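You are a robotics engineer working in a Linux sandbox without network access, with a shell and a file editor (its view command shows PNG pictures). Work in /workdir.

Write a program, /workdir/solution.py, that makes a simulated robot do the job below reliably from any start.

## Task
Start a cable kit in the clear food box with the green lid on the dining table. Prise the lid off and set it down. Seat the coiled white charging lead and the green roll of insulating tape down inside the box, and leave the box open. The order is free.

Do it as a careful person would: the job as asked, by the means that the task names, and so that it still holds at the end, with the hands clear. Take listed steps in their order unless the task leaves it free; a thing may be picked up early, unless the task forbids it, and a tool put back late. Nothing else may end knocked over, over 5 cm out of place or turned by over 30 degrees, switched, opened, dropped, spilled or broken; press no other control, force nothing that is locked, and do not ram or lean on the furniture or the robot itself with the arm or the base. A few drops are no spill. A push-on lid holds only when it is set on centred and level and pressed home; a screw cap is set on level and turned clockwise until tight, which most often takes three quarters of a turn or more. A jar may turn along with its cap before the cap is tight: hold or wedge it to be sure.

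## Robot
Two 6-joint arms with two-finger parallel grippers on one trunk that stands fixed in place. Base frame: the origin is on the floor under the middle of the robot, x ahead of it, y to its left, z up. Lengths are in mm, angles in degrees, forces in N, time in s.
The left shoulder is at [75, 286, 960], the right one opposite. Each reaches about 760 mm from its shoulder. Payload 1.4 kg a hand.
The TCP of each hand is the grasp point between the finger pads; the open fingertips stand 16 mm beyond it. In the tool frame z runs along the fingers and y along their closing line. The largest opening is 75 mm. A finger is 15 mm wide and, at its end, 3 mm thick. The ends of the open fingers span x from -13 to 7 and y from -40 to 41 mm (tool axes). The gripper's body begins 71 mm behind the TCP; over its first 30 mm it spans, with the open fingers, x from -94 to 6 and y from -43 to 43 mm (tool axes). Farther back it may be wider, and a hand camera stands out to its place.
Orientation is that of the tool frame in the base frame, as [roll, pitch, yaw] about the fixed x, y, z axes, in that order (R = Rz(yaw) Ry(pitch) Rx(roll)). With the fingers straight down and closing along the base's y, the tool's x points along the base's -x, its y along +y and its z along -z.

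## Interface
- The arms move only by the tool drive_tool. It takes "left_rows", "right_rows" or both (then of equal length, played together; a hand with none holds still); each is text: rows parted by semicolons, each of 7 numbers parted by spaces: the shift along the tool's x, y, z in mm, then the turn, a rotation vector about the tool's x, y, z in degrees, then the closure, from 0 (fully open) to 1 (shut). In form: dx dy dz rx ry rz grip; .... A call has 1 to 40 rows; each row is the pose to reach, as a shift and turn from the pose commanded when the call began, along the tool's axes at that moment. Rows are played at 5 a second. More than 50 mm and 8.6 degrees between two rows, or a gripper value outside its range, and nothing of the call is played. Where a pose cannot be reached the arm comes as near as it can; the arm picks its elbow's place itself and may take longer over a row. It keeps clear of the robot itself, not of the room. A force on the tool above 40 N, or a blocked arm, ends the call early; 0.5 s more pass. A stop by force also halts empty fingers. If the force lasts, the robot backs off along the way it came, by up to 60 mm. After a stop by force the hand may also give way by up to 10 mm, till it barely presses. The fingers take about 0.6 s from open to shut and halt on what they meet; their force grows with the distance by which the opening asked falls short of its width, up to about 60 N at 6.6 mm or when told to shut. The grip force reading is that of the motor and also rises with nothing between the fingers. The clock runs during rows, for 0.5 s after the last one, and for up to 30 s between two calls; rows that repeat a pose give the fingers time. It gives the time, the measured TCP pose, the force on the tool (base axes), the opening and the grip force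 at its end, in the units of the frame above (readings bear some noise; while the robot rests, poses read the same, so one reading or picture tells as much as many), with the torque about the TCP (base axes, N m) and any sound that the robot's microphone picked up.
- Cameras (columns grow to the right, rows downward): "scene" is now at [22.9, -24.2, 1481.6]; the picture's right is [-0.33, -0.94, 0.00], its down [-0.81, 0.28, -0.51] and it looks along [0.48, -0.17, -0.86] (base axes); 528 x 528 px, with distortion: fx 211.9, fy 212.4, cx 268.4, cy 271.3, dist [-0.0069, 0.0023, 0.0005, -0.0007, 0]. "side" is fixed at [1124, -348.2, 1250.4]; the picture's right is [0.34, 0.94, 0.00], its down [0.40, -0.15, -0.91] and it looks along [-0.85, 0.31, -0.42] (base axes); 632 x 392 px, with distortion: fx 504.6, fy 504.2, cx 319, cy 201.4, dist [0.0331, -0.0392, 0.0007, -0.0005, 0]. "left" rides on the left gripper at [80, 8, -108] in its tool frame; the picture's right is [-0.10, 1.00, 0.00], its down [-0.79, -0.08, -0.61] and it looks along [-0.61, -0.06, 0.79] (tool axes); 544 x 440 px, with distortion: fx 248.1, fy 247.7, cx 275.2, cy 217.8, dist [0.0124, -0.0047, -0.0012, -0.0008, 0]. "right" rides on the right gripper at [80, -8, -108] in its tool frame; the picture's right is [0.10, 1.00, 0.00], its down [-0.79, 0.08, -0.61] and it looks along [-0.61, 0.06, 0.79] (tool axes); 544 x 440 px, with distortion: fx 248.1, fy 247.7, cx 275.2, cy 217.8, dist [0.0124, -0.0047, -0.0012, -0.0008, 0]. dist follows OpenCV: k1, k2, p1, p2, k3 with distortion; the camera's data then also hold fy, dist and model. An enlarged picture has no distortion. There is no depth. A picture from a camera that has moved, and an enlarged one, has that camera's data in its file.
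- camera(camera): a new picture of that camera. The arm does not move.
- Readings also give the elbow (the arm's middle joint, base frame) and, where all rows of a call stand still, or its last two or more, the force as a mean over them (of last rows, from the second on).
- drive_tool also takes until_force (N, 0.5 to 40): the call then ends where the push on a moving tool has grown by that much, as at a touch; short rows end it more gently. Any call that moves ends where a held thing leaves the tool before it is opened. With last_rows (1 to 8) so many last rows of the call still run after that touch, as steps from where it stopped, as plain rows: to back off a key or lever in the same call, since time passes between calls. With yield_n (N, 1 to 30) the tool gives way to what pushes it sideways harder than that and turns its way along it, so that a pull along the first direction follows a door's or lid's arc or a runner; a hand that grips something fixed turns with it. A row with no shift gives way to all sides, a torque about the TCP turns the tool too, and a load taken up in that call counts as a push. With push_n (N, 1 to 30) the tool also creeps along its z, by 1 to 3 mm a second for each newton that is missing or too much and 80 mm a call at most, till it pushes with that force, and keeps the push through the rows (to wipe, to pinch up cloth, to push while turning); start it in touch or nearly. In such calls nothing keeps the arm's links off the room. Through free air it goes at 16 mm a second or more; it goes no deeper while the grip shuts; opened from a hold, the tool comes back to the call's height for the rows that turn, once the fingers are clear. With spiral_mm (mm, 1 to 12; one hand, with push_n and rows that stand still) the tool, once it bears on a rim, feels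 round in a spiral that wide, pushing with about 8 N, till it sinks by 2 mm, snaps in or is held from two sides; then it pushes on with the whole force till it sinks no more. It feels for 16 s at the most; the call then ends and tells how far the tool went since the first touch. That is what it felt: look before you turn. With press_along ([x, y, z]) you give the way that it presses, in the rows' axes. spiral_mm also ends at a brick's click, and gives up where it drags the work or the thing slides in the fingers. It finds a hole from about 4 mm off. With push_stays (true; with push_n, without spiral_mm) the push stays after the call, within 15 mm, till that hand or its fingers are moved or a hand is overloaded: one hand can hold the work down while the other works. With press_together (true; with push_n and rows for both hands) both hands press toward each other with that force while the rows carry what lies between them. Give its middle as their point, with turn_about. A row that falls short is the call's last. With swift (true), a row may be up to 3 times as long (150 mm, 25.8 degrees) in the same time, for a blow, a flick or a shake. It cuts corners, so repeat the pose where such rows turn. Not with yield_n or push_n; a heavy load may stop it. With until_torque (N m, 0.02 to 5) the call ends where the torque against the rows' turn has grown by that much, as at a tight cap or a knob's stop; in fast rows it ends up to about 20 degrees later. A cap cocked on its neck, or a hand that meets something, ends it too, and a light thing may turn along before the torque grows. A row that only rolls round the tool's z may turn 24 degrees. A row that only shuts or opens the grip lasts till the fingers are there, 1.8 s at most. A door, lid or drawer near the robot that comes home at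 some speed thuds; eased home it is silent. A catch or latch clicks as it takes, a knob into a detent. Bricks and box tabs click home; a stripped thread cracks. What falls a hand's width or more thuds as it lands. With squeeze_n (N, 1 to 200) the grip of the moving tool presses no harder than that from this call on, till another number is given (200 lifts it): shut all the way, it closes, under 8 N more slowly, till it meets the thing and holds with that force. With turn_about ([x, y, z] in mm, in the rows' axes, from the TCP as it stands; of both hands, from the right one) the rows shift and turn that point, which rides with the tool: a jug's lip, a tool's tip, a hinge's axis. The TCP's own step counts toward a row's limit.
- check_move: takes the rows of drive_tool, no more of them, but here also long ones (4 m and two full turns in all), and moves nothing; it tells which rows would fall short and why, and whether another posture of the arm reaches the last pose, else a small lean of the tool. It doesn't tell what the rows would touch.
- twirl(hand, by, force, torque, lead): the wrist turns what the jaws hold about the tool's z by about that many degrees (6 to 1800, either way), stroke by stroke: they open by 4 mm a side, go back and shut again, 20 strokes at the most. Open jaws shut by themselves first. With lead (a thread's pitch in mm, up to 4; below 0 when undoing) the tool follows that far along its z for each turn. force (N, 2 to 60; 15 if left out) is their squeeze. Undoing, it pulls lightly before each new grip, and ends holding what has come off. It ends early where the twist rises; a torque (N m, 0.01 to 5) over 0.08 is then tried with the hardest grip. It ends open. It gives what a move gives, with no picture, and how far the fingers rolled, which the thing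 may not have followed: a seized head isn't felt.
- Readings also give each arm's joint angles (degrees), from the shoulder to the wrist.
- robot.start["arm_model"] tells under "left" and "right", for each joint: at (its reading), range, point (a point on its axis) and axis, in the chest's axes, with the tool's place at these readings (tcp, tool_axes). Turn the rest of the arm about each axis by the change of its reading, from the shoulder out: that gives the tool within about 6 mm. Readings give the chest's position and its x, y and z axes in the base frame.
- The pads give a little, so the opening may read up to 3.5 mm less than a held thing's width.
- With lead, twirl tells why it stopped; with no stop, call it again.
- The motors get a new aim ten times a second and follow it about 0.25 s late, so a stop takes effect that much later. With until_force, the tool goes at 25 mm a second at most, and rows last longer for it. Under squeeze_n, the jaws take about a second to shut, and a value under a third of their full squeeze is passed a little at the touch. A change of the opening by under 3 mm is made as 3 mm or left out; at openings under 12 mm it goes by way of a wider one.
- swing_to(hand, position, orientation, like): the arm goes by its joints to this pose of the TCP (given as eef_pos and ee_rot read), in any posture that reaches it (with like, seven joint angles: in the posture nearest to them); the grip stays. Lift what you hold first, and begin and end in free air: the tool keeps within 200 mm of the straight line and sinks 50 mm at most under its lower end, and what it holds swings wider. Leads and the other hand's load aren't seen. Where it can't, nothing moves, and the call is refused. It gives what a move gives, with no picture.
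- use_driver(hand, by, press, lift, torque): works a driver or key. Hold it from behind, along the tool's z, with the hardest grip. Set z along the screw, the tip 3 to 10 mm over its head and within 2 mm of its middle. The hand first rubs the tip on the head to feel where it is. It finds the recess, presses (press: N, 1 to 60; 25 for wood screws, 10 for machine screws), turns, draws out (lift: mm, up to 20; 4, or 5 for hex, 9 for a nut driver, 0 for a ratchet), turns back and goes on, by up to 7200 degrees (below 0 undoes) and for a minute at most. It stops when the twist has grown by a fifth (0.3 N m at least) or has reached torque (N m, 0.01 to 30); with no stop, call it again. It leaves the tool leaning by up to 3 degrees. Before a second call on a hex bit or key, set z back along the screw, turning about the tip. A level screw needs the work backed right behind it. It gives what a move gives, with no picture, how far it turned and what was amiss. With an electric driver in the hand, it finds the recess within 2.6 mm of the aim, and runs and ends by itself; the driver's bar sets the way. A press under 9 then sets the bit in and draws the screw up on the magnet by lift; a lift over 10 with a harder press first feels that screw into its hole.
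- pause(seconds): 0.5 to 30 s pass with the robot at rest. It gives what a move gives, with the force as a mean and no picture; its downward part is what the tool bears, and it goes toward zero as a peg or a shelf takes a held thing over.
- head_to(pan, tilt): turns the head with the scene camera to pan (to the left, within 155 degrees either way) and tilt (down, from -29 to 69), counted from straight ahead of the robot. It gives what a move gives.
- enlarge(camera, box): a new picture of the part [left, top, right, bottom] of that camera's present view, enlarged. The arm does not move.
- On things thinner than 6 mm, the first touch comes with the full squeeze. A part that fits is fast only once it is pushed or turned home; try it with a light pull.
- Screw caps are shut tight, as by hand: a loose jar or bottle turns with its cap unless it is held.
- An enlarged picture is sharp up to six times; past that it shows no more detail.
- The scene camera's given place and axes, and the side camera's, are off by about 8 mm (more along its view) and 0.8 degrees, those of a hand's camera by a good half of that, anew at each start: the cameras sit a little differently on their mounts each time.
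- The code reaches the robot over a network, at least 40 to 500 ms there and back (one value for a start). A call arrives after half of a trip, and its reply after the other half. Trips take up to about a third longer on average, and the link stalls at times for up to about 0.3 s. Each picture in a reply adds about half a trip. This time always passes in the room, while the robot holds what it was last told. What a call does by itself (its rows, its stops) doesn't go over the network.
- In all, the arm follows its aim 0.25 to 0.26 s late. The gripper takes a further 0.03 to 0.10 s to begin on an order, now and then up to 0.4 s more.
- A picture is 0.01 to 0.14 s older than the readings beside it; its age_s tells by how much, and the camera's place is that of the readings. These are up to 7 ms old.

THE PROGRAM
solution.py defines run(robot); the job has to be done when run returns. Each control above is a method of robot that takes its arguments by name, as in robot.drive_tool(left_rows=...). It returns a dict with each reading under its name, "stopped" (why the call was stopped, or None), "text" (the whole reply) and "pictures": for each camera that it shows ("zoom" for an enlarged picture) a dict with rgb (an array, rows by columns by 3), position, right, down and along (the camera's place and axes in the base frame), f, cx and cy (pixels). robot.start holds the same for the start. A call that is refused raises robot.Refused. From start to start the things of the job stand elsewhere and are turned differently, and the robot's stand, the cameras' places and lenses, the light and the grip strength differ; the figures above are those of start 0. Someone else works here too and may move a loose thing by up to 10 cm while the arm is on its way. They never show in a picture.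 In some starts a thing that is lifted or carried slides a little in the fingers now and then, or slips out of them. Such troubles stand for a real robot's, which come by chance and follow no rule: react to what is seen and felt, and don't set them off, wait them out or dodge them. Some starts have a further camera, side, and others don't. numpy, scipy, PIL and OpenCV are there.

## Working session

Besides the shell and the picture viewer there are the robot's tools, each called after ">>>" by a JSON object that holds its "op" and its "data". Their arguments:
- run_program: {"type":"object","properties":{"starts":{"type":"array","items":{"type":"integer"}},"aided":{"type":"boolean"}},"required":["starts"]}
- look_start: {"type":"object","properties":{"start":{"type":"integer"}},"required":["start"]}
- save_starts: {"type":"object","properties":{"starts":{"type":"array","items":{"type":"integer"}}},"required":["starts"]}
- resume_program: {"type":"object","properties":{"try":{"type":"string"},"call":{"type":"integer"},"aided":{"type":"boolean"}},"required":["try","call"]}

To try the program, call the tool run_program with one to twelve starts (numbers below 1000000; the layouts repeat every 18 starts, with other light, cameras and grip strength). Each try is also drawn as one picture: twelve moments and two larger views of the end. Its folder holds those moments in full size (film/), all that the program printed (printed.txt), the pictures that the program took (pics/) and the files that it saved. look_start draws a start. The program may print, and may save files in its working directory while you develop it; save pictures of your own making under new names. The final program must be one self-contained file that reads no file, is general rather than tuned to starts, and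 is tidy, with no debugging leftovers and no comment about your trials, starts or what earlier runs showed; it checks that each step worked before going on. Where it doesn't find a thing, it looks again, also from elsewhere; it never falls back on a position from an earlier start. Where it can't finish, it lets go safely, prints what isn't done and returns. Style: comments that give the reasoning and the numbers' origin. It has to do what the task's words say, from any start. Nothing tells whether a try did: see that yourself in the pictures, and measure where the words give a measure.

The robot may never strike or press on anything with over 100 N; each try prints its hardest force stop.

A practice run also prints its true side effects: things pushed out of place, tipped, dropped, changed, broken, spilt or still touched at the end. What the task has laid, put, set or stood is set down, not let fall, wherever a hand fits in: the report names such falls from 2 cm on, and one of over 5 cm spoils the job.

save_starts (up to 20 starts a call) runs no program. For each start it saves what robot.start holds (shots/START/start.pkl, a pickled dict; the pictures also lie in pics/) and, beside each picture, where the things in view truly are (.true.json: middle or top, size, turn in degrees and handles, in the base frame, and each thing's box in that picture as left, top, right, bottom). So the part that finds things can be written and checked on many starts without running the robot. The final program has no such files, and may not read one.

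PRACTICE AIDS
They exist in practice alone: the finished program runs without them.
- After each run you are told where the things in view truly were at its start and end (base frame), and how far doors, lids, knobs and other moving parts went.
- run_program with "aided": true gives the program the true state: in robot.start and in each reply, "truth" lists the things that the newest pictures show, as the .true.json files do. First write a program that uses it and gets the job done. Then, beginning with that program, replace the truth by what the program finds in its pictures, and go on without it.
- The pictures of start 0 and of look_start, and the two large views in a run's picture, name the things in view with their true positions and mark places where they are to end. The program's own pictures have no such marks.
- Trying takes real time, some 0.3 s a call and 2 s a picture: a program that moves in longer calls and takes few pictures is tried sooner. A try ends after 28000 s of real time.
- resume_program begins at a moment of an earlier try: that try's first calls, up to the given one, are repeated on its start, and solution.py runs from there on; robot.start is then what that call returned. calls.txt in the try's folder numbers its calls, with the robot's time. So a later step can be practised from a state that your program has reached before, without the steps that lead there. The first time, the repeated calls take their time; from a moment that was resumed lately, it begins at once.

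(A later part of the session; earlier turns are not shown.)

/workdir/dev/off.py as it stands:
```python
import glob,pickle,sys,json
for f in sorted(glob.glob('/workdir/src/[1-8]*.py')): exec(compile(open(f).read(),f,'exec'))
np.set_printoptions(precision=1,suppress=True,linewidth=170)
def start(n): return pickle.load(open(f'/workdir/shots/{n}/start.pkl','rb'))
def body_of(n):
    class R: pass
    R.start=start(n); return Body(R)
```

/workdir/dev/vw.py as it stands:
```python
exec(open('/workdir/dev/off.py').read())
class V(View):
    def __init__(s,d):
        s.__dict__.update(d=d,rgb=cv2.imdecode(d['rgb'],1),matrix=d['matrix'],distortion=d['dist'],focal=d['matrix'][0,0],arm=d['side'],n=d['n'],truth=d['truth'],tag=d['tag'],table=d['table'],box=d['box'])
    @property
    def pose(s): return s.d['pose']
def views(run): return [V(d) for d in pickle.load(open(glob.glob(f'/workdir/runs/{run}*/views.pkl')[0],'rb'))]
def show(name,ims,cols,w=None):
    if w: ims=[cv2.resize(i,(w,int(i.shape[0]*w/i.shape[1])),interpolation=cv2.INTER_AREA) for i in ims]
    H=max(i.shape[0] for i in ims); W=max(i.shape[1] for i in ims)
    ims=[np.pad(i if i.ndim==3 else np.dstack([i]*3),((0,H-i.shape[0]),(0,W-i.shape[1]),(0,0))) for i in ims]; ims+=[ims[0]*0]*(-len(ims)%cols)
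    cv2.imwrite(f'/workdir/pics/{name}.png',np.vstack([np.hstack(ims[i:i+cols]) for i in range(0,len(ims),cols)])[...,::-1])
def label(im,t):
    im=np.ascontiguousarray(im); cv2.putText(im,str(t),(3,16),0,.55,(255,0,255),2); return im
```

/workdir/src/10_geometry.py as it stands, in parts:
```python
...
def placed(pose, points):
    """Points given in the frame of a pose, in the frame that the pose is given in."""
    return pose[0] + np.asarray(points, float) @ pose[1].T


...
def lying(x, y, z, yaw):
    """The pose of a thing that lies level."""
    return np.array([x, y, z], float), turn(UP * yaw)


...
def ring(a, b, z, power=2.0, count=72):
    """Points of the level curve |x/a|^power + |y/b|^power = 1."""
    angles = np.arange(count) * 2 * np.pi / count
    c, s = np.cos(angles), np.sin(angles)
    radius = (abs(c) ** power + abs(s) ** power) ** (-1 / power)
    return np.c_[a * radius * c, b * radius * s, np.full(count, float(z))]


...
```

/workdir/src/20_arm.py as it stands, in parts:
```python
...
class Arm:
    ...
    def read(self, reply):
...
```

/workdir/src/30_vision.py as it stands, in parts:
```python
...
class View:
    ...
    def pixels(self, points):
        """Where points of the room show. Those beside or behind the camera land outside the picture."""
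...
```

View /workdir/pics/t.png

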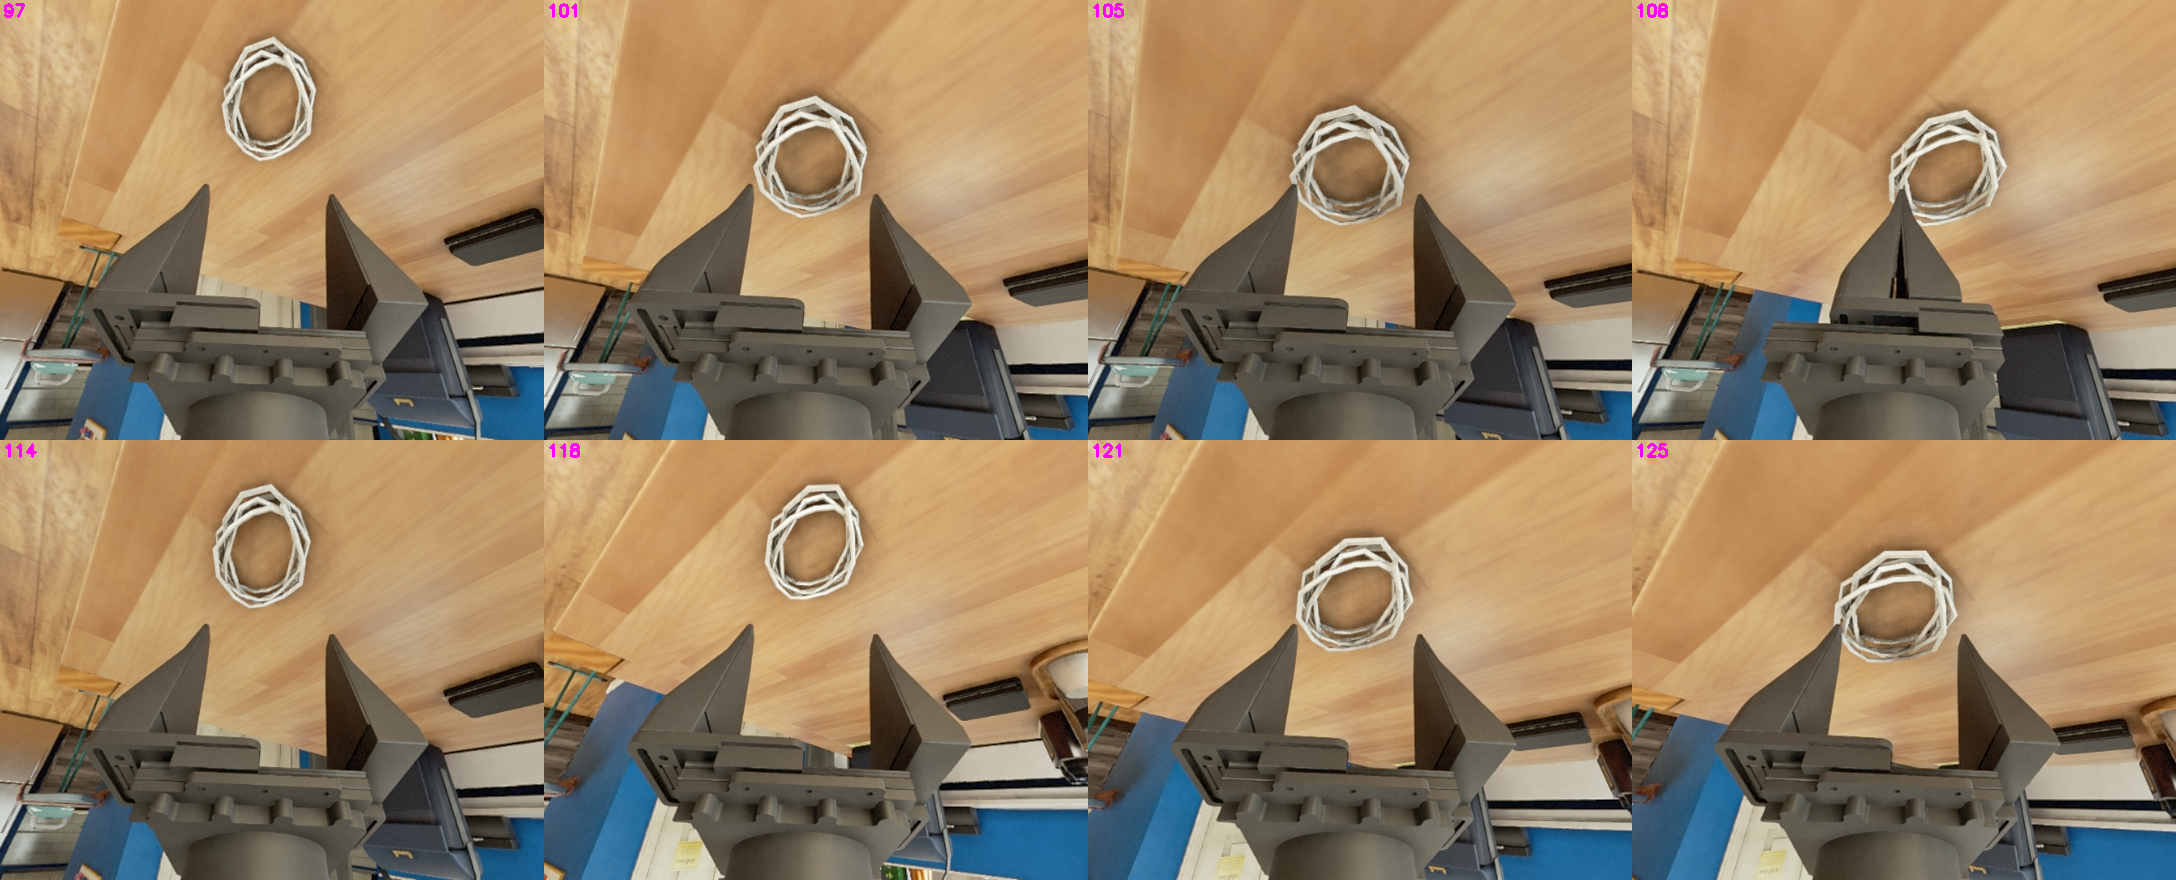

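```bash
cd /workdir && cat > dev/r8.py <<'EOF'
exec(open('/workdir/dev/vw.py').read())
ims=[]
for r,ns in (('047_start0',(97,101,105,158)),('045_start0',range(95,112))):
  for v in views(r):
    if v.n in ns and v.arm:
        n='coiled charging lead' if v.arm=='right' else 'insulating tape'
        t=v.truth[n]; P=lying(*(np.array(t['centre'])+[8.4,5,0]),t['yaw']+90); im=v.rgb.copy()
        for z in (-9,9):
            for p in v.pixels(placed(P,ring(*((44,31) if v.arm=='right' else (31,31)),z,count=36))): cv2.circle(im,tuple(p.astype(int)),1,(255,0,255) if z>0 else (0,0,255),-1)
        for s in (1,-1): cv2.circle(im,tuple(v.pixels(placed(v.d['hand'],[4,s*(v.d['gap']/2+1.5),16])).astype(int)),2,(0,255,0),-1)
        ims.append(label(cv2.resize(im[:260,140:420],None,fx=1.7,fy=1.7),v.n))
show('t',ims[:8],4)
EOF
python3 dev/r8.py
```

```text
(no output)
```

View /workdir/pics/t.png

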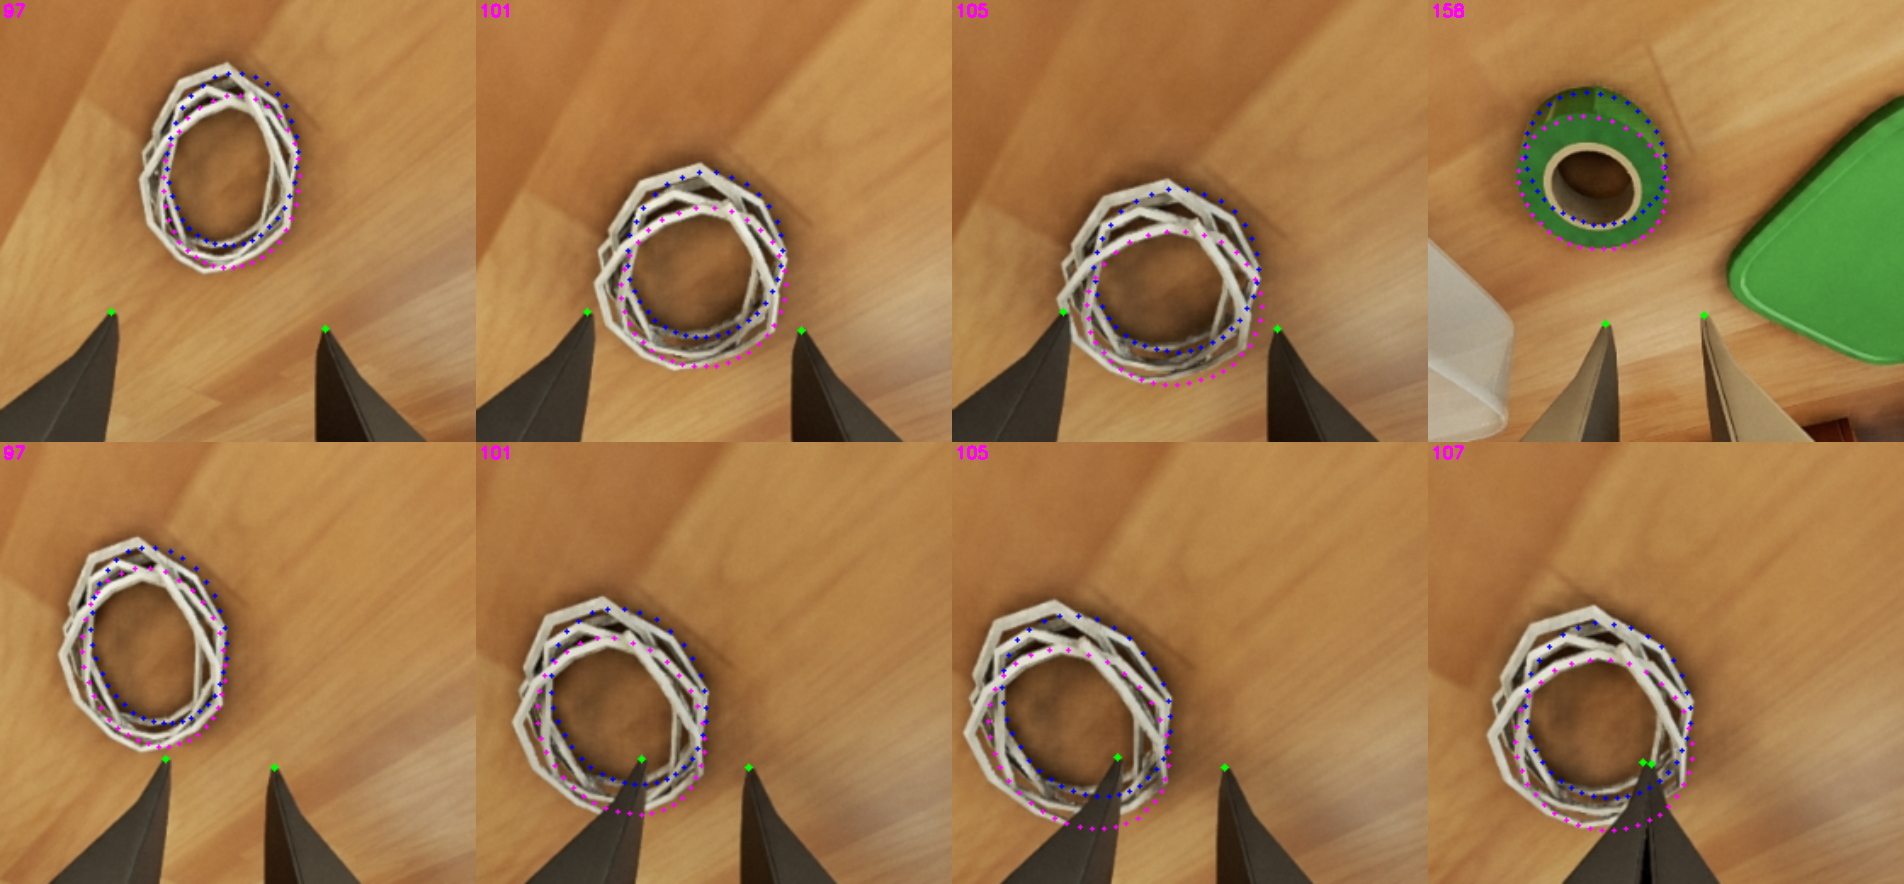

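```bash
cd /workdir/src; ls -la; cat b.sh; cat 10_geometry.py 20_arm.py
```

```text
total 120
drwxr-xr-x 2 agent agent  4096 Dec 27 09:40 .
drwxr-xr-x 9 agent agent  4096 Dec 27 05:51 ..
-rw-r--r-- 1 agent agent  2960 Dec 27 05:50 10_geometry.py
-rw-r--r-- 1 agent agent 10201 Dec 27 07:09 20_arm.py
-rw-r--r-- 1 agent agent  8441 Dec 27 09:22 30_vision.py
-rw-r--r-- 1 agent agent  6787 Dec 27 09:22 40_calibration.py
-rw-r--r-- 1 agent agent  2539 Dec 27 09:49 45_room.py
-rw-r--r-- 1 agent agent  6307 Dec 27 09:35 50_prise.py
-rw-r--r-- 1 agent agent  5429 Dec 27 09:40 55_lid.py
-rw-r--r-- 1 agent agent  5762 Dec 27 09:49 90_debug.py
-rwxr-xr-x 1 agent agent   255 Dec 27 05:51 b.sh
-rw-r--r-- 1 agent agent   405 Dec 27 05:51 x1.py
-rw-r--r-- 1 agent agent  1611 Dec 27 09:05 x10.py
-rw-r--r-- 1 agent agent  1075 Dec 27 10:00 x11.py
-rw-r--r-- 1 agent agent  3140 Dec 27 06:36 x2.py
-rw-r--r-- 1 agent agent  1909 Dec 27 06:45 x3.py
-rw-r--r-- 1 agent agent  3129 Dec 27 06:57 x4.py
-rw-r--r-- 1 agent agent  1252 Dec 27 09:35 x5.py
-rw-r--r-- 1 agent agent   524 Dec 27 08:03 x6.py
-rw-r--r-- 1 agent agent  2327 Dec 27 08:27 x7.py
-rw-r--r-- 1 agent agent   921 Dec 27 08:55 x8.py
-rw-r--r-- 1 agent agent   833 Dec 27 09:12 x9.py
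#!/bin/bash
# b.sh [experiment]: with an argument, adds the debug layer and that experiment
cd /workdir/src; if [ -z "$1" ]; then cat [1-8]*.py > ../solution.py; else cat [1-8]*.py 90_debug.py $1 > ../solution.py; fi; python3 -m py_compile ../solution.py
"""Opens the food box, lays its lid on the table and seats the coiled lead and the tape in the box.

Lengths are in mm, angles in degrees, forces in N. A pose is a pair (position, matrix of axes).
"""
import itertools

import cv2
import numpy as np
from scipy import ndimage
from scipy.optimize import least_squares
from scipy.spatial import ConvexHull
from scipy.spatial.transform import Rotation

UP = np.array([0.0, 0.0, 1.0])
WIDEST = 75.0  # the largest opening of a hand


class Trouble(Exception):
    """A step cannot be finished."""


# ---------------------------------------------------------------- geometry

def turn(vector):
    """The matrix of a rotation vector."""
    return cv2.Rodrigues(np.radians(np.asarray(vector, float)))[0]


def turn_of(matrix):
    """The rotation vector of a matrix."""
    return np.degrees(Rotation.from_matrix(matrix).as_rotvec())


def length(vector):
    return float(np.linalg.norm(vector))


def unit(vector):
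    return np.asarray(vector, float) / length(vector)


def level(heading):
    """The level unit vector of a heading."""
    return turn(UP * heading)[:, 0]


def heading_of(vector):
    return float(np.degrees(np.arctan2(vector[1], vector[0])))


def wrapped(angle, period=360):
    return (angle + period / 2) % period - period / 2


def aim(heading, pitch, roll=0):
    """Tool axes with the fingers along a heading and pitched down; unrolled, they close level."""
    return turn(UP * heading) @ turn([0, 90 + pitch, 0]) @ turn(UP * roll)


def placed(pose, points):
    """Points given in the frame of a pose, in the frame that the pose is given in."""
    return pose[0] + np.asarray(points, float) @ pose[1].T


def within(pose, points):
    """The inverse of placed."""
    return (np.asarray(points, float) - pose[0]) @ pose[1]


def chain(outer, inner):
    return placed(outer, inner[0]), outer[1] @ inner[1]


def lying(x, y, z, yaw):
    """The pose of a thing that lies level."""
    return np.array([x, y, z], float), turn(UP * yaw)


def yaw_of(pose):
    return heading_of(pose[1][:, 0])


def tilt_of(pose):
    return float(np.degrees(np.arccos(np.clip(pose[1][2, 2], -1, 1))))


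def ring(a, b, z, power=2.0, count=72):
    """Points of the level curve |x/a|^power + |y/b|^power = 1."""
    angles = np.arange(count) * 2 * np.pi / count
    c, s = np.cos(angles), np.sin(angles)
    radius = (abs(c) ** power + abs(s) ** power) ** (-1 / power)
    return np.c_[a * radius * c, b * radius * s, np.full(count, float(z))]


# The things' shapes, measured in pictures. The lid's frame is at the middle of its top, x along it.
LID_A, LID_B, LID_THICK, SQUARENESS = 92.1, 67.6, 9.0, 4.9
LID = np.r_[ring(LID_A - 1, LID_B - 1, 0, SQUARENESS), ring(LID_A, LID_B, -1, SQUARENESS),
            ring(LID_A, LID_B, -8.5, SQUARENESS)]
SHUT_HEIGHT = 73.0  # the top of the shut box over the table
USUAL_TABLE = 760.0  # a dining table's height: a first guess, which the calibration refines


# ---------------------------------------------------------------- arms

# The joints' springs in N m per radian, from how far the tool yields to a known push.
JOINT_SPRING = np.array([80, 80, 80, 10, 10, 10.0])
JOINT_MARGIN = 3.0  # targets keep this far from the joints' ends, which leaves room for corrections
MM_PER_DEGREE = 3.0  # weighs a turn against a shift where a pose is not fully in reach


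class Arm:
    """One arm. Its joints truly stand at their readings plus `offset`, which calibration finds."""

    def __init__(self, start, side):
        model = start["arm_model"][side]
        chest = np.array(start["chest position"], float), np.array(start["chest axes"], float).T
        self.side, self.sign = side, 1 if side == "left" else -1
        self.real = [i for i, axis in enumerate(model["axis"]) if length(axis) > 0.5]
        self.zero = np.array(model["at"], float)[self.real]
        self.low, self.high = np.array(model["range"], float)[self.real].T
        self.points = placed(chest, model["point"])[self.real]
        self.axes = np.array([unit(chest[1] @ model["axis"][i]) for i in self.real])
        self.tool = placed(chest, model["tcp"]), chest[1] @ Rotation.from_matrix(
            np.array(model["tool_axes"], float).T).as_matrix()
        self.offset = np.zeros(6)
        self.mount = np.zeros(3)  # the hand camera's true place less its given one, in tool axes
        self.read(start)
        self.command, self.gap_command = self.q.copy(), self.gap

    def read(self, reply):
        side = self.side
        self.reading = (np.array(reply[side + "_eef_pos"], float),
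                        Rotation.from_euler("xyz", reply[side + "_ee_rot"], degrees=True).as_matrix())
        self.gap = reply[side + "_finger_gap"]
        # The pose is given more finely than the angles, so the angles are taken from it.
        angles = np.array(reply[side + "_joint angles"], float)[self.real]
        self.q = self.solve(self.reading, angles, np.zeros(6), -5)[0]

    def forward(self, q):
        """The tool's pose at these angles, and its shift and turn per radian of each joint."""
        R, shift, points, axes = np.eye(3), np.zeros(3), [], []
        for point, axis, angle in zip(self.points, self.axes, q - self.zero):
            points.append(R @ point + shift)
            axes.append(R @ axis)
            step = turn(axis * angle)
            shift, R = shift + R @ (point - step @ point), R @ step
        pose = chain((shift, R), self.tool)
        return pose, np.r_[np.cross(axes, pose[0] - np.array(points)).T, np.transpose(axes)]

    def solve(self, pose, q, offset, margin):
        """Damped Newton steps to the angles that come nearest to a pose; gives them and the miss."""
        low, high = self.low + margin, self.high - margin
        q = np.clip(q, low, high)
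        for _ in range(40):
            (p, R), J = self.forward(q + offset)
            error = np.r_[pose[0] - p, turn_of(pose[1] @ R.T) * MM_PER_DEGREE]
            J = np.r_[np.radians(J[:3]), J[3:] * MM_PER_DEGREE]
            free = np.ones(6)
            for _ in range(2):  # the second pass leaves out the joints that press on their ends
                A = J * free
                step = np.linalg.solve(A.T @ A + 0.01 * np.eye(6), A.T @ error)
                free = free * ~(((q <= low) & (step < 0)) | ((q >= high) & (step > 0)))
            if abs(step).max() < 0.005:
                break
            q = np.clip(q + step * min(1, 20 / abs(step).max()), low, high)
        return q, length(error)

    def angles(self, pose, near=None):
        """The readings at which the tool truly has a pose, or comes nearest to it."""
        return self.solve(pose, self.q if near is None else near, self.offset, JOINT_MARGIN)[0]

    def reaches(self, pose):
        return self.solve(pose, self.zero, self.offset, JOINT_MARGIN)[1] < 0.5

    def pose_at(self, q):
        return self.forward(q + self.offset)[0]

    @property
    def pose(self):
        return self.pose_at(self.q)

    def line(self, pose, speed):
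        """Angles along the straight way from the present command to a pose, one set for each row."""
        p, R = self.pose_at(self.command)
        shift, spin = pose[0] - p, turn_of(pose[1] @ R.T)
        count = int(max(length(shift) / speed, length(spin) / min(7, speed / 3))) + 1
        path = [self.command]
        for part in np.arange(1, count + 1) / count:
            path.append(self.angles((p + shift * part, turn(spin * part) @ R), path[-1]))
        return path

    def pressing(self, pose, force, point):
        """The command at which the springs hold the tool at a pose while its point pushes so."""
        q = self.angles(pose)
        (_, R), J = self.forward(q + self.offset)
        torque = (J[:3].T @ force + J[3:].T @ np.cross(R @ point, force)) / 1000
        return q + np.degrees(torque / JOINT_SPRING)

    def row(self, q, origin):
        p, R = self.forward(q)[0]
        return np.r_[within(origin, p), turn_of(origin[1].T @ R)]

    def rows(self, path):
        """The rows of drive_tool for angles along a way."""
        origin = self.forward(self.command)[0]
        grip = float(np.clip(1 - self.gap_command / WIDEST, 0, 1))
        return "; ".join(" ".join(f"{v:.3f}" for v in [*self.row(q, origin), grip]) for q in path)

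    def row_sized(self, a, b):
        """Whether the step between two sets of angles is within a row's 50 mm and 8.6 degrees."""
        step = self.row(b, self.forward(a)[0])
        return length(step[:3]) < 47 and length(step[3:]) < 8.2


def resampled(path, count):
    """That many evenly spread steps along a way, without its beginning."""
    path = np.array(path)
    at = np.arange(1, count + 1) * (len(path) - 1) / count
    return np.array([np.interp(at, np.arange(len(path)), column) for column in path.T]).T


class Body:
    """Both arms and the cameras, in the terms of the calibrated room."""

    def __init__(self, robot):
        self.robot = robot
        self.left, self.right = self.arms = [Arm(robot.start, side) for side in ("left", "right")]
        self.head_error = np.zeros(6)  # the scene camera's true shift and turn from its given pose
        self.table = USUAL_TABLE
        self.sounds = ""

    def other(self, arm):
        return self.right if arm is self.left else self.left

    def call(self, name, **arguments):
        reply = getattr(self.robot, name)(**arguments)
        self.sounds += str(reply.get("heard") or "")
        if "left_eef_pos" in reply:
            for arm in self.arms:
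                arm.read(reply)
        return reply

    def play(self, paths, hold=0, **options):
        """Drives arms along ways of angles, together. False if the robot stopped by itself."""
        paths = {arm: np.clip(path, arm.low + 0.5, arm.high - 0.5) for arm, path in paths.items()}
        count = max(len(path) for path in paths.values()) - 1
        while True:
            steps = {arm: resampled(path, count) for arm, path in paths.items()}
            if all(arm.row_sized(a, b) for arm, path in steps.items()
                   for a, b in zip([paths[arm][0], *path], path)):
                break
            count += 1 + count // 4
        steps = {arm: np.r_[path, np.repeat(path[-1:], hold, 0)] for arm, path in steps.items()}
        for first in range(0, count + hold, 40):
            part = {arm: path[first:first + 40] for arm, path in steps.items()}
            reply = self.call("drive_tool", **options,
                              **{arm.side + "_rows": arm.rows(path) for arm, path in part.items()})
            for arm, path in part.items():
                arm.command = arm.q.copy() if reply["stopped"] else path[-1]
            if reply["stopped"]:
                return False
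        return True

    def go(self, targets, speed=30, exact=False):
        """Moves tools straight to poses, `speed` mm a row. Friction leaves a tool some millimetres
        short; with `exact`, what is missing is added to the command, twice at the most."""
        if not self.play({arm: arm.line(pose, speed) for arm, pose in targets.items()}):
            raise Trouble("an arm met something on its way")
        goals = {arm: arm.command.copy() for arm in targets}
        for _ in range(2 if exact else 0):
            off = {arm: q for arm, q in goals.items() if length(arm.pose_at(q)[0] - arm.pose[0]) > 1.5}
            if off:
                self.ease({arm: arm.command + q - arm.q for arm, q in off.items()})

    def ease(self, commands, rows=2, hold=1):
        """Moves the commands to other angles, joint by joint."""
        paths = {arm: np.linspace(arm.command, q, rows + 1) for arm, q in commands.items()}
        if not self.play(paths, hold):
            raise Trouble("an arm met something on its way")

    def shift(self, arm, by, **how):
        """Moves a tool by that much from where it is."""
        self.go({arm: (arm.pose[0] + by, arm.pose[1])}, **how)

    def grip(self, gaps, squeeze=200):
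        """Sets the fingers' openings with the arms at rest."""
        for arm, gap in gaps.items():
            arm.gap_command = gap
        self.play({arm: [arm.command] * 2 for arm in gaps}, hold=2, squeeze_n=squeeze)

    def look(self, arm=None, box=None):
        """A new view from a hand's camera or, with no arm, the head's; with a box, enlarged."""
        name = arm.side if arm else "scene"
        if box is None:
            picture = self.call("camera", camera=name)["pictures"][name]
        else:
            picture = self.call("enlarge", camera=name, box=[int(v) for v in box])["pictures"]["zoom"]
        return View(self, picture, arm)

    def look_closely(self, view, point, radius):
        """An enlarged view of that much around a point, from the camera that took a whole view."""
        height, width = view.rgb.shape[:2]
        # An enlargement is sharp up to six times.
        part = np.clip(2 * radius * view.focal / length(point - view.pose[0]) / height, 1 / 6, 1)
        half = np.array([width, height]) * part / 2
        middle = np.clip(view.pixels(point), half, [width, height] - half)
        return self.look(view.arm, [*(middle - half), *(middle + half)])
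```

```bash
cd /workdir/src; cat 30_vision.py 40_calibration.py
```

```text
# ---------------------------------------------------------------- pictures

FINE = 248.0  # a hand camera's focal length: misfits are counted in its pixels


class View:
    """A picture with its camera's place, which follows later changes of the calibration."""

    def __init__(self, body, picture, arm):
        self.body, self.arm, self.rgb, self.focal = body, arm, picture["rgb"], picture["f"]
        self.matrix = np.array([[picture["f"], 0, picture["cx"]],
                                [0, picture.get("fy", picture["f"]), picture["cy"]], [0, 0, 1.0]])
        self.distortion = np.array(picture.get("dist", [0] * 5), float)
        axes = np.array([picture["right"], picture["down"], picture["along"]], float).T
        self.given = np.array(picture["position"], float), Rotation.from_matrix(axes).as_matrix()
        if arm:
            self.q = arm.q.copy()
            self.on_tool = within(arm.reading, self.given[0]), arm.reading[1].T @ self.given[1]

    @property
    def pose(self):
        if self.arm:
            return chain(self.arm.pose_at(self.q), (self.on_tool[0] + self.arm.mount, self.on_tool[1]))
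        return chain(self.given, (self.body.head_error[:3], turn(self.body.head_error[3:])))

    def pixels(self, points):
        """Where points of the room show. Those beside or behind the camera land outside the picture."""
        local = within(self.pose, points)
        flat = np.clip(local[..., :2] / np.maximum(local[..., 2:], 1e-3), -2.5, 2.5).reshape(-1, 2)
        x, y = flat.T
        k1, k2, p1, p2, k3 = self.distortion[:5]
        r2 = np.minimum(x * x + y * y, 3.0)
        radial = 1 + r2 * (k1 + r2 * (k2 + r2 * k3))
        bent = np.c_[x * radial + 2 * p1 * x * y + p2 * (r2 + 2 * x * x),
                     y * radial + 2 * p2 * x * y + p1 * (r2 + 2 * y * y), np.ones_like(x)]
        return (bent @ self.matrix.T)[:, :2].reshape(local.shape[:-1] + (2,))

    def slopes(self, pixels):
        """The rays of pixels, as x / z and y / z in the camera's axes."""
        pixels = np.asarray(pixels, np.float64).reshape(-1, 1, 2)
        return cv2.undistortPoints(pixels, self.matrix, self.distortion).reshape(-1, 2)

    def shows(self, points, border=3):
        pixels = self.pixels(points)
        return ((pixels >= border) & (pixels < np.array(self.rgb.shape[1::-1]) - border)).all(-1)

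    def plan(self, middle, reach, grain):
        """The picture laid on the level plane through a point: the colours, the points they belong
        to, and which of them are in the picture."""
        steps = np.arange(-reach, reach + grain / 2, grain)
        points = middle + np.stack([*np.meshgrid(steps, steps), np.zeros((len(steps),) * 2)], -1)
        colours = cv2.remap(self.rgb, self.pixels(points).astype(np.float32), None, cv2.INTER_LINEAR)
        return colours, points, self.shows(points, 1)


def blobs(mask, least):
    """The connected parts of a mask with at least that many pixels, the largest first."""
    count, labels, stats, _ = cv2.connectedComponentsWithStats(mask.astype(np.uint8))
    order = 1 + np.argsort(-stats[1:, cv2.CC_STAT_AREA])
    return [labels == i for i in order if stats[i, cv2.CC_STAT_AREA] >= least]


def disc(radius):
    return cv2.getStructuringElement(cv2.MORPH_ELLIPSE, (2 * round(radius) + 1,) * 2)


def green(rgb):
    """Where green outweighs both other colours. The 25 keeps the grain of dark parts from counting."""
    smooth = cv2.GaussianBlur(rgb.astype(np.float32), (0, 0), 0.7)
    excess = (smooth[..., 1] - np.maximum(smooth[..., 0], smooth[..., 2])) / (smooth[..., 1] + 25)
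    return cv2.morphologyEx((excess > 0.07).astype(np.uint8), cv2.MORPH_OPEN, np.ones((3, 3)))


def border_points(rgb, mask):
    """Points of a blob's outer border, set to a fraction of a pixel where the colour is half way.
    Stretches along something black are left out: there a finger hides the true border."""
    contours, _ = cv2.findContours(mask.astype(np.uint8), cv2.RETR_EXTERNAL, cv2.CHAIN_APPROX_NONE)
    points = max(contours, key=len)[:, 0].astype(float)
    smooth = ndimage.gaussian_filter1d(points, 2.5, axis=0, mode="wrap")
    along = np.roll(smooth, -1, 0) - np.roll(smooth, 1, 0)
    outward = along[:, ::-1] * [-1, 1] / (np.linalg.norm(along, axis=1, keepdims=True) + 1e-9)
    keep = ((points > 5) & (points < np.array(mask.shape[::-1]) - 6)).all(1)
    keep &= np.arange(len(points)) % max(2, len(points) // 200) == 0
    points, outward = points[keep], outward[keep]
    if not len(points):
        return points
    steps = np.arange(-3.5, 4.6, 0.5)
    across = (points[:, None] + steps[:, None] * outward[:, None]).astype(np.float32)
    colours = cv2.remap(rgb.astype(np.float32), across, None, cv2.INTER_LINEAR)
    inner, outer = colours[:, :3].mean(1, keepdims=True), colours[:, -3:].mean(1, keepdims=True)
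    change = outer - inner
    outside = np.clip(((colours - inner) * change).sum(-1) / ((change ** 2).sum(-1) + 1e-6), 0, 1)
    points = points + (steps[-1] + 0.25 - outside.sum(1, keepdims=True) * 0.5) * outward
    return points[outer[:, 0].max(1) > 75]


def outline_misfit(camera, points, slopes):
    """How far rays pass outside the outline of a convex thing, in pixels of a hand camera."""
    local = within(camera, points)
    local = local[local[:, 2] > 8]
    if len(local) < 20:
        return np.full(len(slopes), FINE)
    sides = ConvexHull(local[:, :2] / local[:, 2:], qhull_options="QJ").equations
    return (slopes @ sides[:, :2].T + sides[:, 2]).max(1) * FINE


def green_border(view, points):
    """The rays to the border of the green that lies nearest to where a thing is expected."""
    expected = np.zeros(view.rgb.shape[:2], np.uint8)
    cv2.fillConvexPoly(expected, cv2.convexHull(view.pixels(points).astype(np.int32)), 1)
    away = ndimage.distance_transform_edt(1 - expected)
    parts = blobs(green(view.rgb), max(40, expected.sum() / 30))[:5]
    far = [np.median(away[part]) for part in parts]
    border = [border_points(view.rgb, part) for part, d in zip(parts, far) if d < min(far) + 10]
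    border = np.concatenate(border) if border else []
    return view.slopes(border) if len(border) >= 20 else None


def robust_fit(misfit, spread, scales=(8, 3, 1, 0.4)):
    """The changes that make most misfits small, each change being expected within its spread.
    The misfits that count are narrowed down step by step, so that stray points drop out."""
    def residuals(x, scale):
        d = misfit(x)  # neighbours share their errors, so all together count as ten points
        return np.r_[np.sign(d) * scale * np.sqrt(np.log1p((d / scale) ** 2) * 10 / len(d)), x / spread]
    x = np.zeros(len(spread))
    for scale in scales:
        x = least_squares(residuals, x, args=(scale * 2,), x_scale=spread, max_nfev=20).x
    return x


def fit_green(view, shape, guess, spread, pivot=None):
    """Fits a convex green thing to its outline, beginning at a guess; `spread` tells how far that
    may be off in shift and in turn about a pivot. Gives the pose and the rays that agree, or None."""
    slopes = green_border(view, placed(guess, shape))
    if slopes is None:
        return None
    camera, pivot = view.pose, guess[0] if pivot is None else pivot

    def moved(x):
        spin = turn(x[3:])
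        return pivot + spin @ (guess[0] - pivot) + x[:3], spin @ guess[1]

    def misfit(x):
        return outline_misfit(camera, placed(moved(x), shape), slopes)

    x = robust_fit(misfit, np.array(spread, float))
    agree = abs(misfit(x)) < max(0.4, min(1.2, 1.5 * FINE / view.focal))
    return (moved(x), slopes[agree]) if agree.sum() >= max(20, 0.4 * len(slopes)) else None


def lid_in_plan(view, middle, reach, height):
    """A rough pose of the lid, if a green patch of its size lies at that height near a point."""
    grain = 3.0
    colours, points, _ = view.plan(np.r_[middle[:2], height - 4], reach, grain)
    # A disc wider than the tape's wall fits into the lid alone, which parts the two where they meet.
    broad = cv2.morphologyEx(green(colours), cv2.MORPH_OPEN, disc(22 / grain))
    for part in blobs(broad, 0.5 * 4 * LID_A * LID_B / grain ** 2):
        (x, y), (a, b), angle = cv2.minAreaRect(points[part][:, :2].astype(np.float32))
        if a < b:
            a, b, angle = b, a, angle + 90
        if abs(a - 2 * LID_A) < 30 and abs(b - 2 * LID_B) < 30:
            return lying(x, y, height, wrapped(angle, 180))
    return None


# ---------------------------------------------------------------- calibration

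# The corner of a fingertip that its camera sees as the finger's apex, with the hand wide open.
APEX = np.array([4.0, 39.0, 16.0])
FINGER_BOX = [170, 120, 380, 290]  # the part of a hand's picture that holds both tips
WORK_MIDDLE = np.array([550.0, 0.0, 0.0])  # the middle of what both arms reach on a table


def finger_apexes(wide, shut, expected):
    """The pixels of the fingertips, from what changes between a wide and a shut hand."""
    a, b = (np.log(cv2.GaussianBlur(view.rgb.astype(np.float32), (0, 0), 1) + 20) for view in (wide, shut))
    # The exposure changes too: it is read off the background above the tips, where not burnt out.
    background = np.maximum(a, b).max(2) < np.log(250)
    background[len(background) * 2 // 3:] = False
    exposure = np.median((a - b)[background], axis=0) if background.any() else 0
    changed = (np.linalg.norm(a - b - exposure, axis=2) > 0.45).astype(np.uint8)
    changed = cv2.morphologyEx(changed, cv2.MORPH_OPEN, np.ones((3, 3)))
    zoom, apexes = wide.focal / FINE, []
    for u, v in expected:
        left, top = int(max(u - 28 * zoom, 0)), int(max(v - 30 * zoom, 0))
        parts = blobs(changed[top:int(v + 30 * zoom), left:int(u + 28 * zoom)], 30)
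        if not parts:
            return None
        rows, columns = np.nonzero(parts[0])
        apexes.append([left + columns[rows < rows.min() + 2 * zoom].mean(), top + rows.min()])
    return np.array(apexes)


def calibrate_mounts(body, arms):
    """Finds where each hand's camera truly sits from how it sees its own fingertips.
    Gives the arms for which the tips did not show clearly."""
    body.grip({arm: WIDEST for arm in arms})
    wide = {arm: body.look(arm, FINGER_BOX) for arm in arms}
    body.grip({arm: 0 for arm in arms})
    unsure = []
    for arm in arms:
        shut = body.look(arm, FINGER_BOX)
        tips = placed(arm.pose, APEX * [[1, -1, 1], [1, 0, 1], [1, 1, 1]])
        arm.mount = np.zeros(3)
        found = finger_apexes(wide[arm], shut, shut.pixels(tips))
        if found is not None:
            fit = least_squares(lambda d: (shut.pixels(tips - arm.pose[1] @ d) - found).ravel(), np.zeros(3))
            # The stated error is about 5 mm, and a good fit misses by a pixel of the whole picture.
            if length(fit.x) < 22 and abs(fit.fun).max() < 1.5 * shut.focal / FINE:
                arm.mount = fit.x
                continue
        unsure.append(arm)
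    body.grip({arm: WIDEST for arm in arms})
    return unsure


def viewing(arm, point, heading, slope, distance, roll=0):
    """The pose that shows a point to a hand's camera from that direction and distance, in the open
    part of the picture: 17 degrees from the tool's z, between the picture's edge and the fingers."""
    sight = aim(heading, slope, roll)
    axes = sight @ turn([0, 17, 0])
    return point - distance * sight[:, 2] - axes @ [80, 8 * arm.sign, -108], axes


def stand_back(body, arms=None):
    """Takes hands up and out to the sides, where they hide none of the table from the head."""
    arms = arms or body.arms
    height = body.table + 230
    low = {arm: (np.r_[arm.pose[0][:2], height - 60], arm.pose[1]) for arm in arms
           if arm.pose[0][2] < height - 80}
    if low:
        body.go(low)
    body.go({arm: (np.array([340, 410 * arm.sign, height]), aim(-30 * arm.sign, 55)) for arm in arms}, 40)


def find_lid(body, height):
    """The lid as the head sees it, lying level with its top at that height: pose, rays and view."""
    whole = body.look()
    rough = lid_in_plan(whole, WORK_MIDDLE, 520, height)
    if rough is None:
        return None
    view = body.look_closely(whole, rough[0], 130)
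    fit = fit_green(view, LID, rough, [20, 20, 20, 0.5, 0.5, 10])
    if fit is None:
        return None
    # The distance is free in the fit, as the camera's place is least sure along its view.
    camera, (middle, _), rays = view.pose[0], *fit
    middle = camera + (middle - camera) * (height - camera[2]) / (middle - camera)[2]
    return lying(*middle, yaw_of(fit[0])), rays, view


def adjust(body, lid, sightings):
    """Finds the joints' offsets, the head camera's error and the lid's true place together, so that
    all sightings of the level lid agree. Gives the lid and the worst sighting's misfit."""
    def apply(x):
        body.left.offset, body.right.offset, body.head_error = x[:6], x[6:12], x[12:18]
        return lying(*(lid[0] + x[18:21]), yaw_of(lid) + x[21])

    def misfits(x):
        points = placed(apply(x), LID)
        return [outline_misfit(view.pose, points, rays[::3]) for view, rays in sightings]

    # The stated errors: some degrees at the wrists, 8 mm and 0.8 degrees for the head's camera.
    spread = np.array([1.5, 1.5, 1.5, 3, 3, 3] * 2 + [8, 8, 20] + [0.8] * 3 + [25, 25, 4, 3])
    # The joints' play moves whole outlines by a pixel or two, so each counts as a few points only.
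    weights = [(0.5 if view.arm else 4.0) * np.sqrt(30 / len(rays)) for view, rays in sightings]
    fit = least_squares(lambda x: np.concatenate([w * d for w, d in zip(weights, misfits(x))] + [x / spread]),
                        np.zeros(22), x_scale=spread, max_nfev=25)
    worst = max(np.sqrt(np.mean(d ** 2)) for d in misfits(fit.x))
    return apply(fit.x), worst


def calibrate(body):
    """Each hand looks at the shut lid from four sides. Gives the lid's pose."""
    stand_back(body)
    for _ in range(3):
        seen = find_lid(body, body.table + SHUT_HEIGHT)
        if seen is None:
            raise Trouble("the green lid is nowhere to be seen")
        lid, rays, view = seen
        sightings = [(view, rays)]
        for heading, slope, distance, roll in ((65, 28, 380, 0), (55, 25, 290, 50),
                                               (35, 45, 370, -15), (55, 42, 340, 20)):
            body.go({arm: viewing(arm, lid[0] + [0, 35 * arm.sign, 0], -heading * arm.sign, slope,
                                  distance, -roll * arm.sign) for arm in body.arms}, 40)
            for arm in body.arms:
                view = body.look(arm)
                fit = fit_green(view, LID, lid, [15] * 3 + [5] * 3, arm.pose[0])
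                if fit:
                    sightings.append((view, fit[1]))
        lid, worst = adjust(body, lid, sightings)
        stand_back(body)
        # Outlines that cannot be made to agree mean that the box was moved in between.
        if worst < 4 and all(sum(view.arm is arm for view, _ in sightings) >= 3 for arm in body.arms):
            body.table = lid[0][2] - SHUT_HEIGHT
            return lid
        body.left.offset = body.right.offset = body.head_error = np.zeros(6)
    raise Trouble("the hands' cameras do not agree on where the lid is")
```

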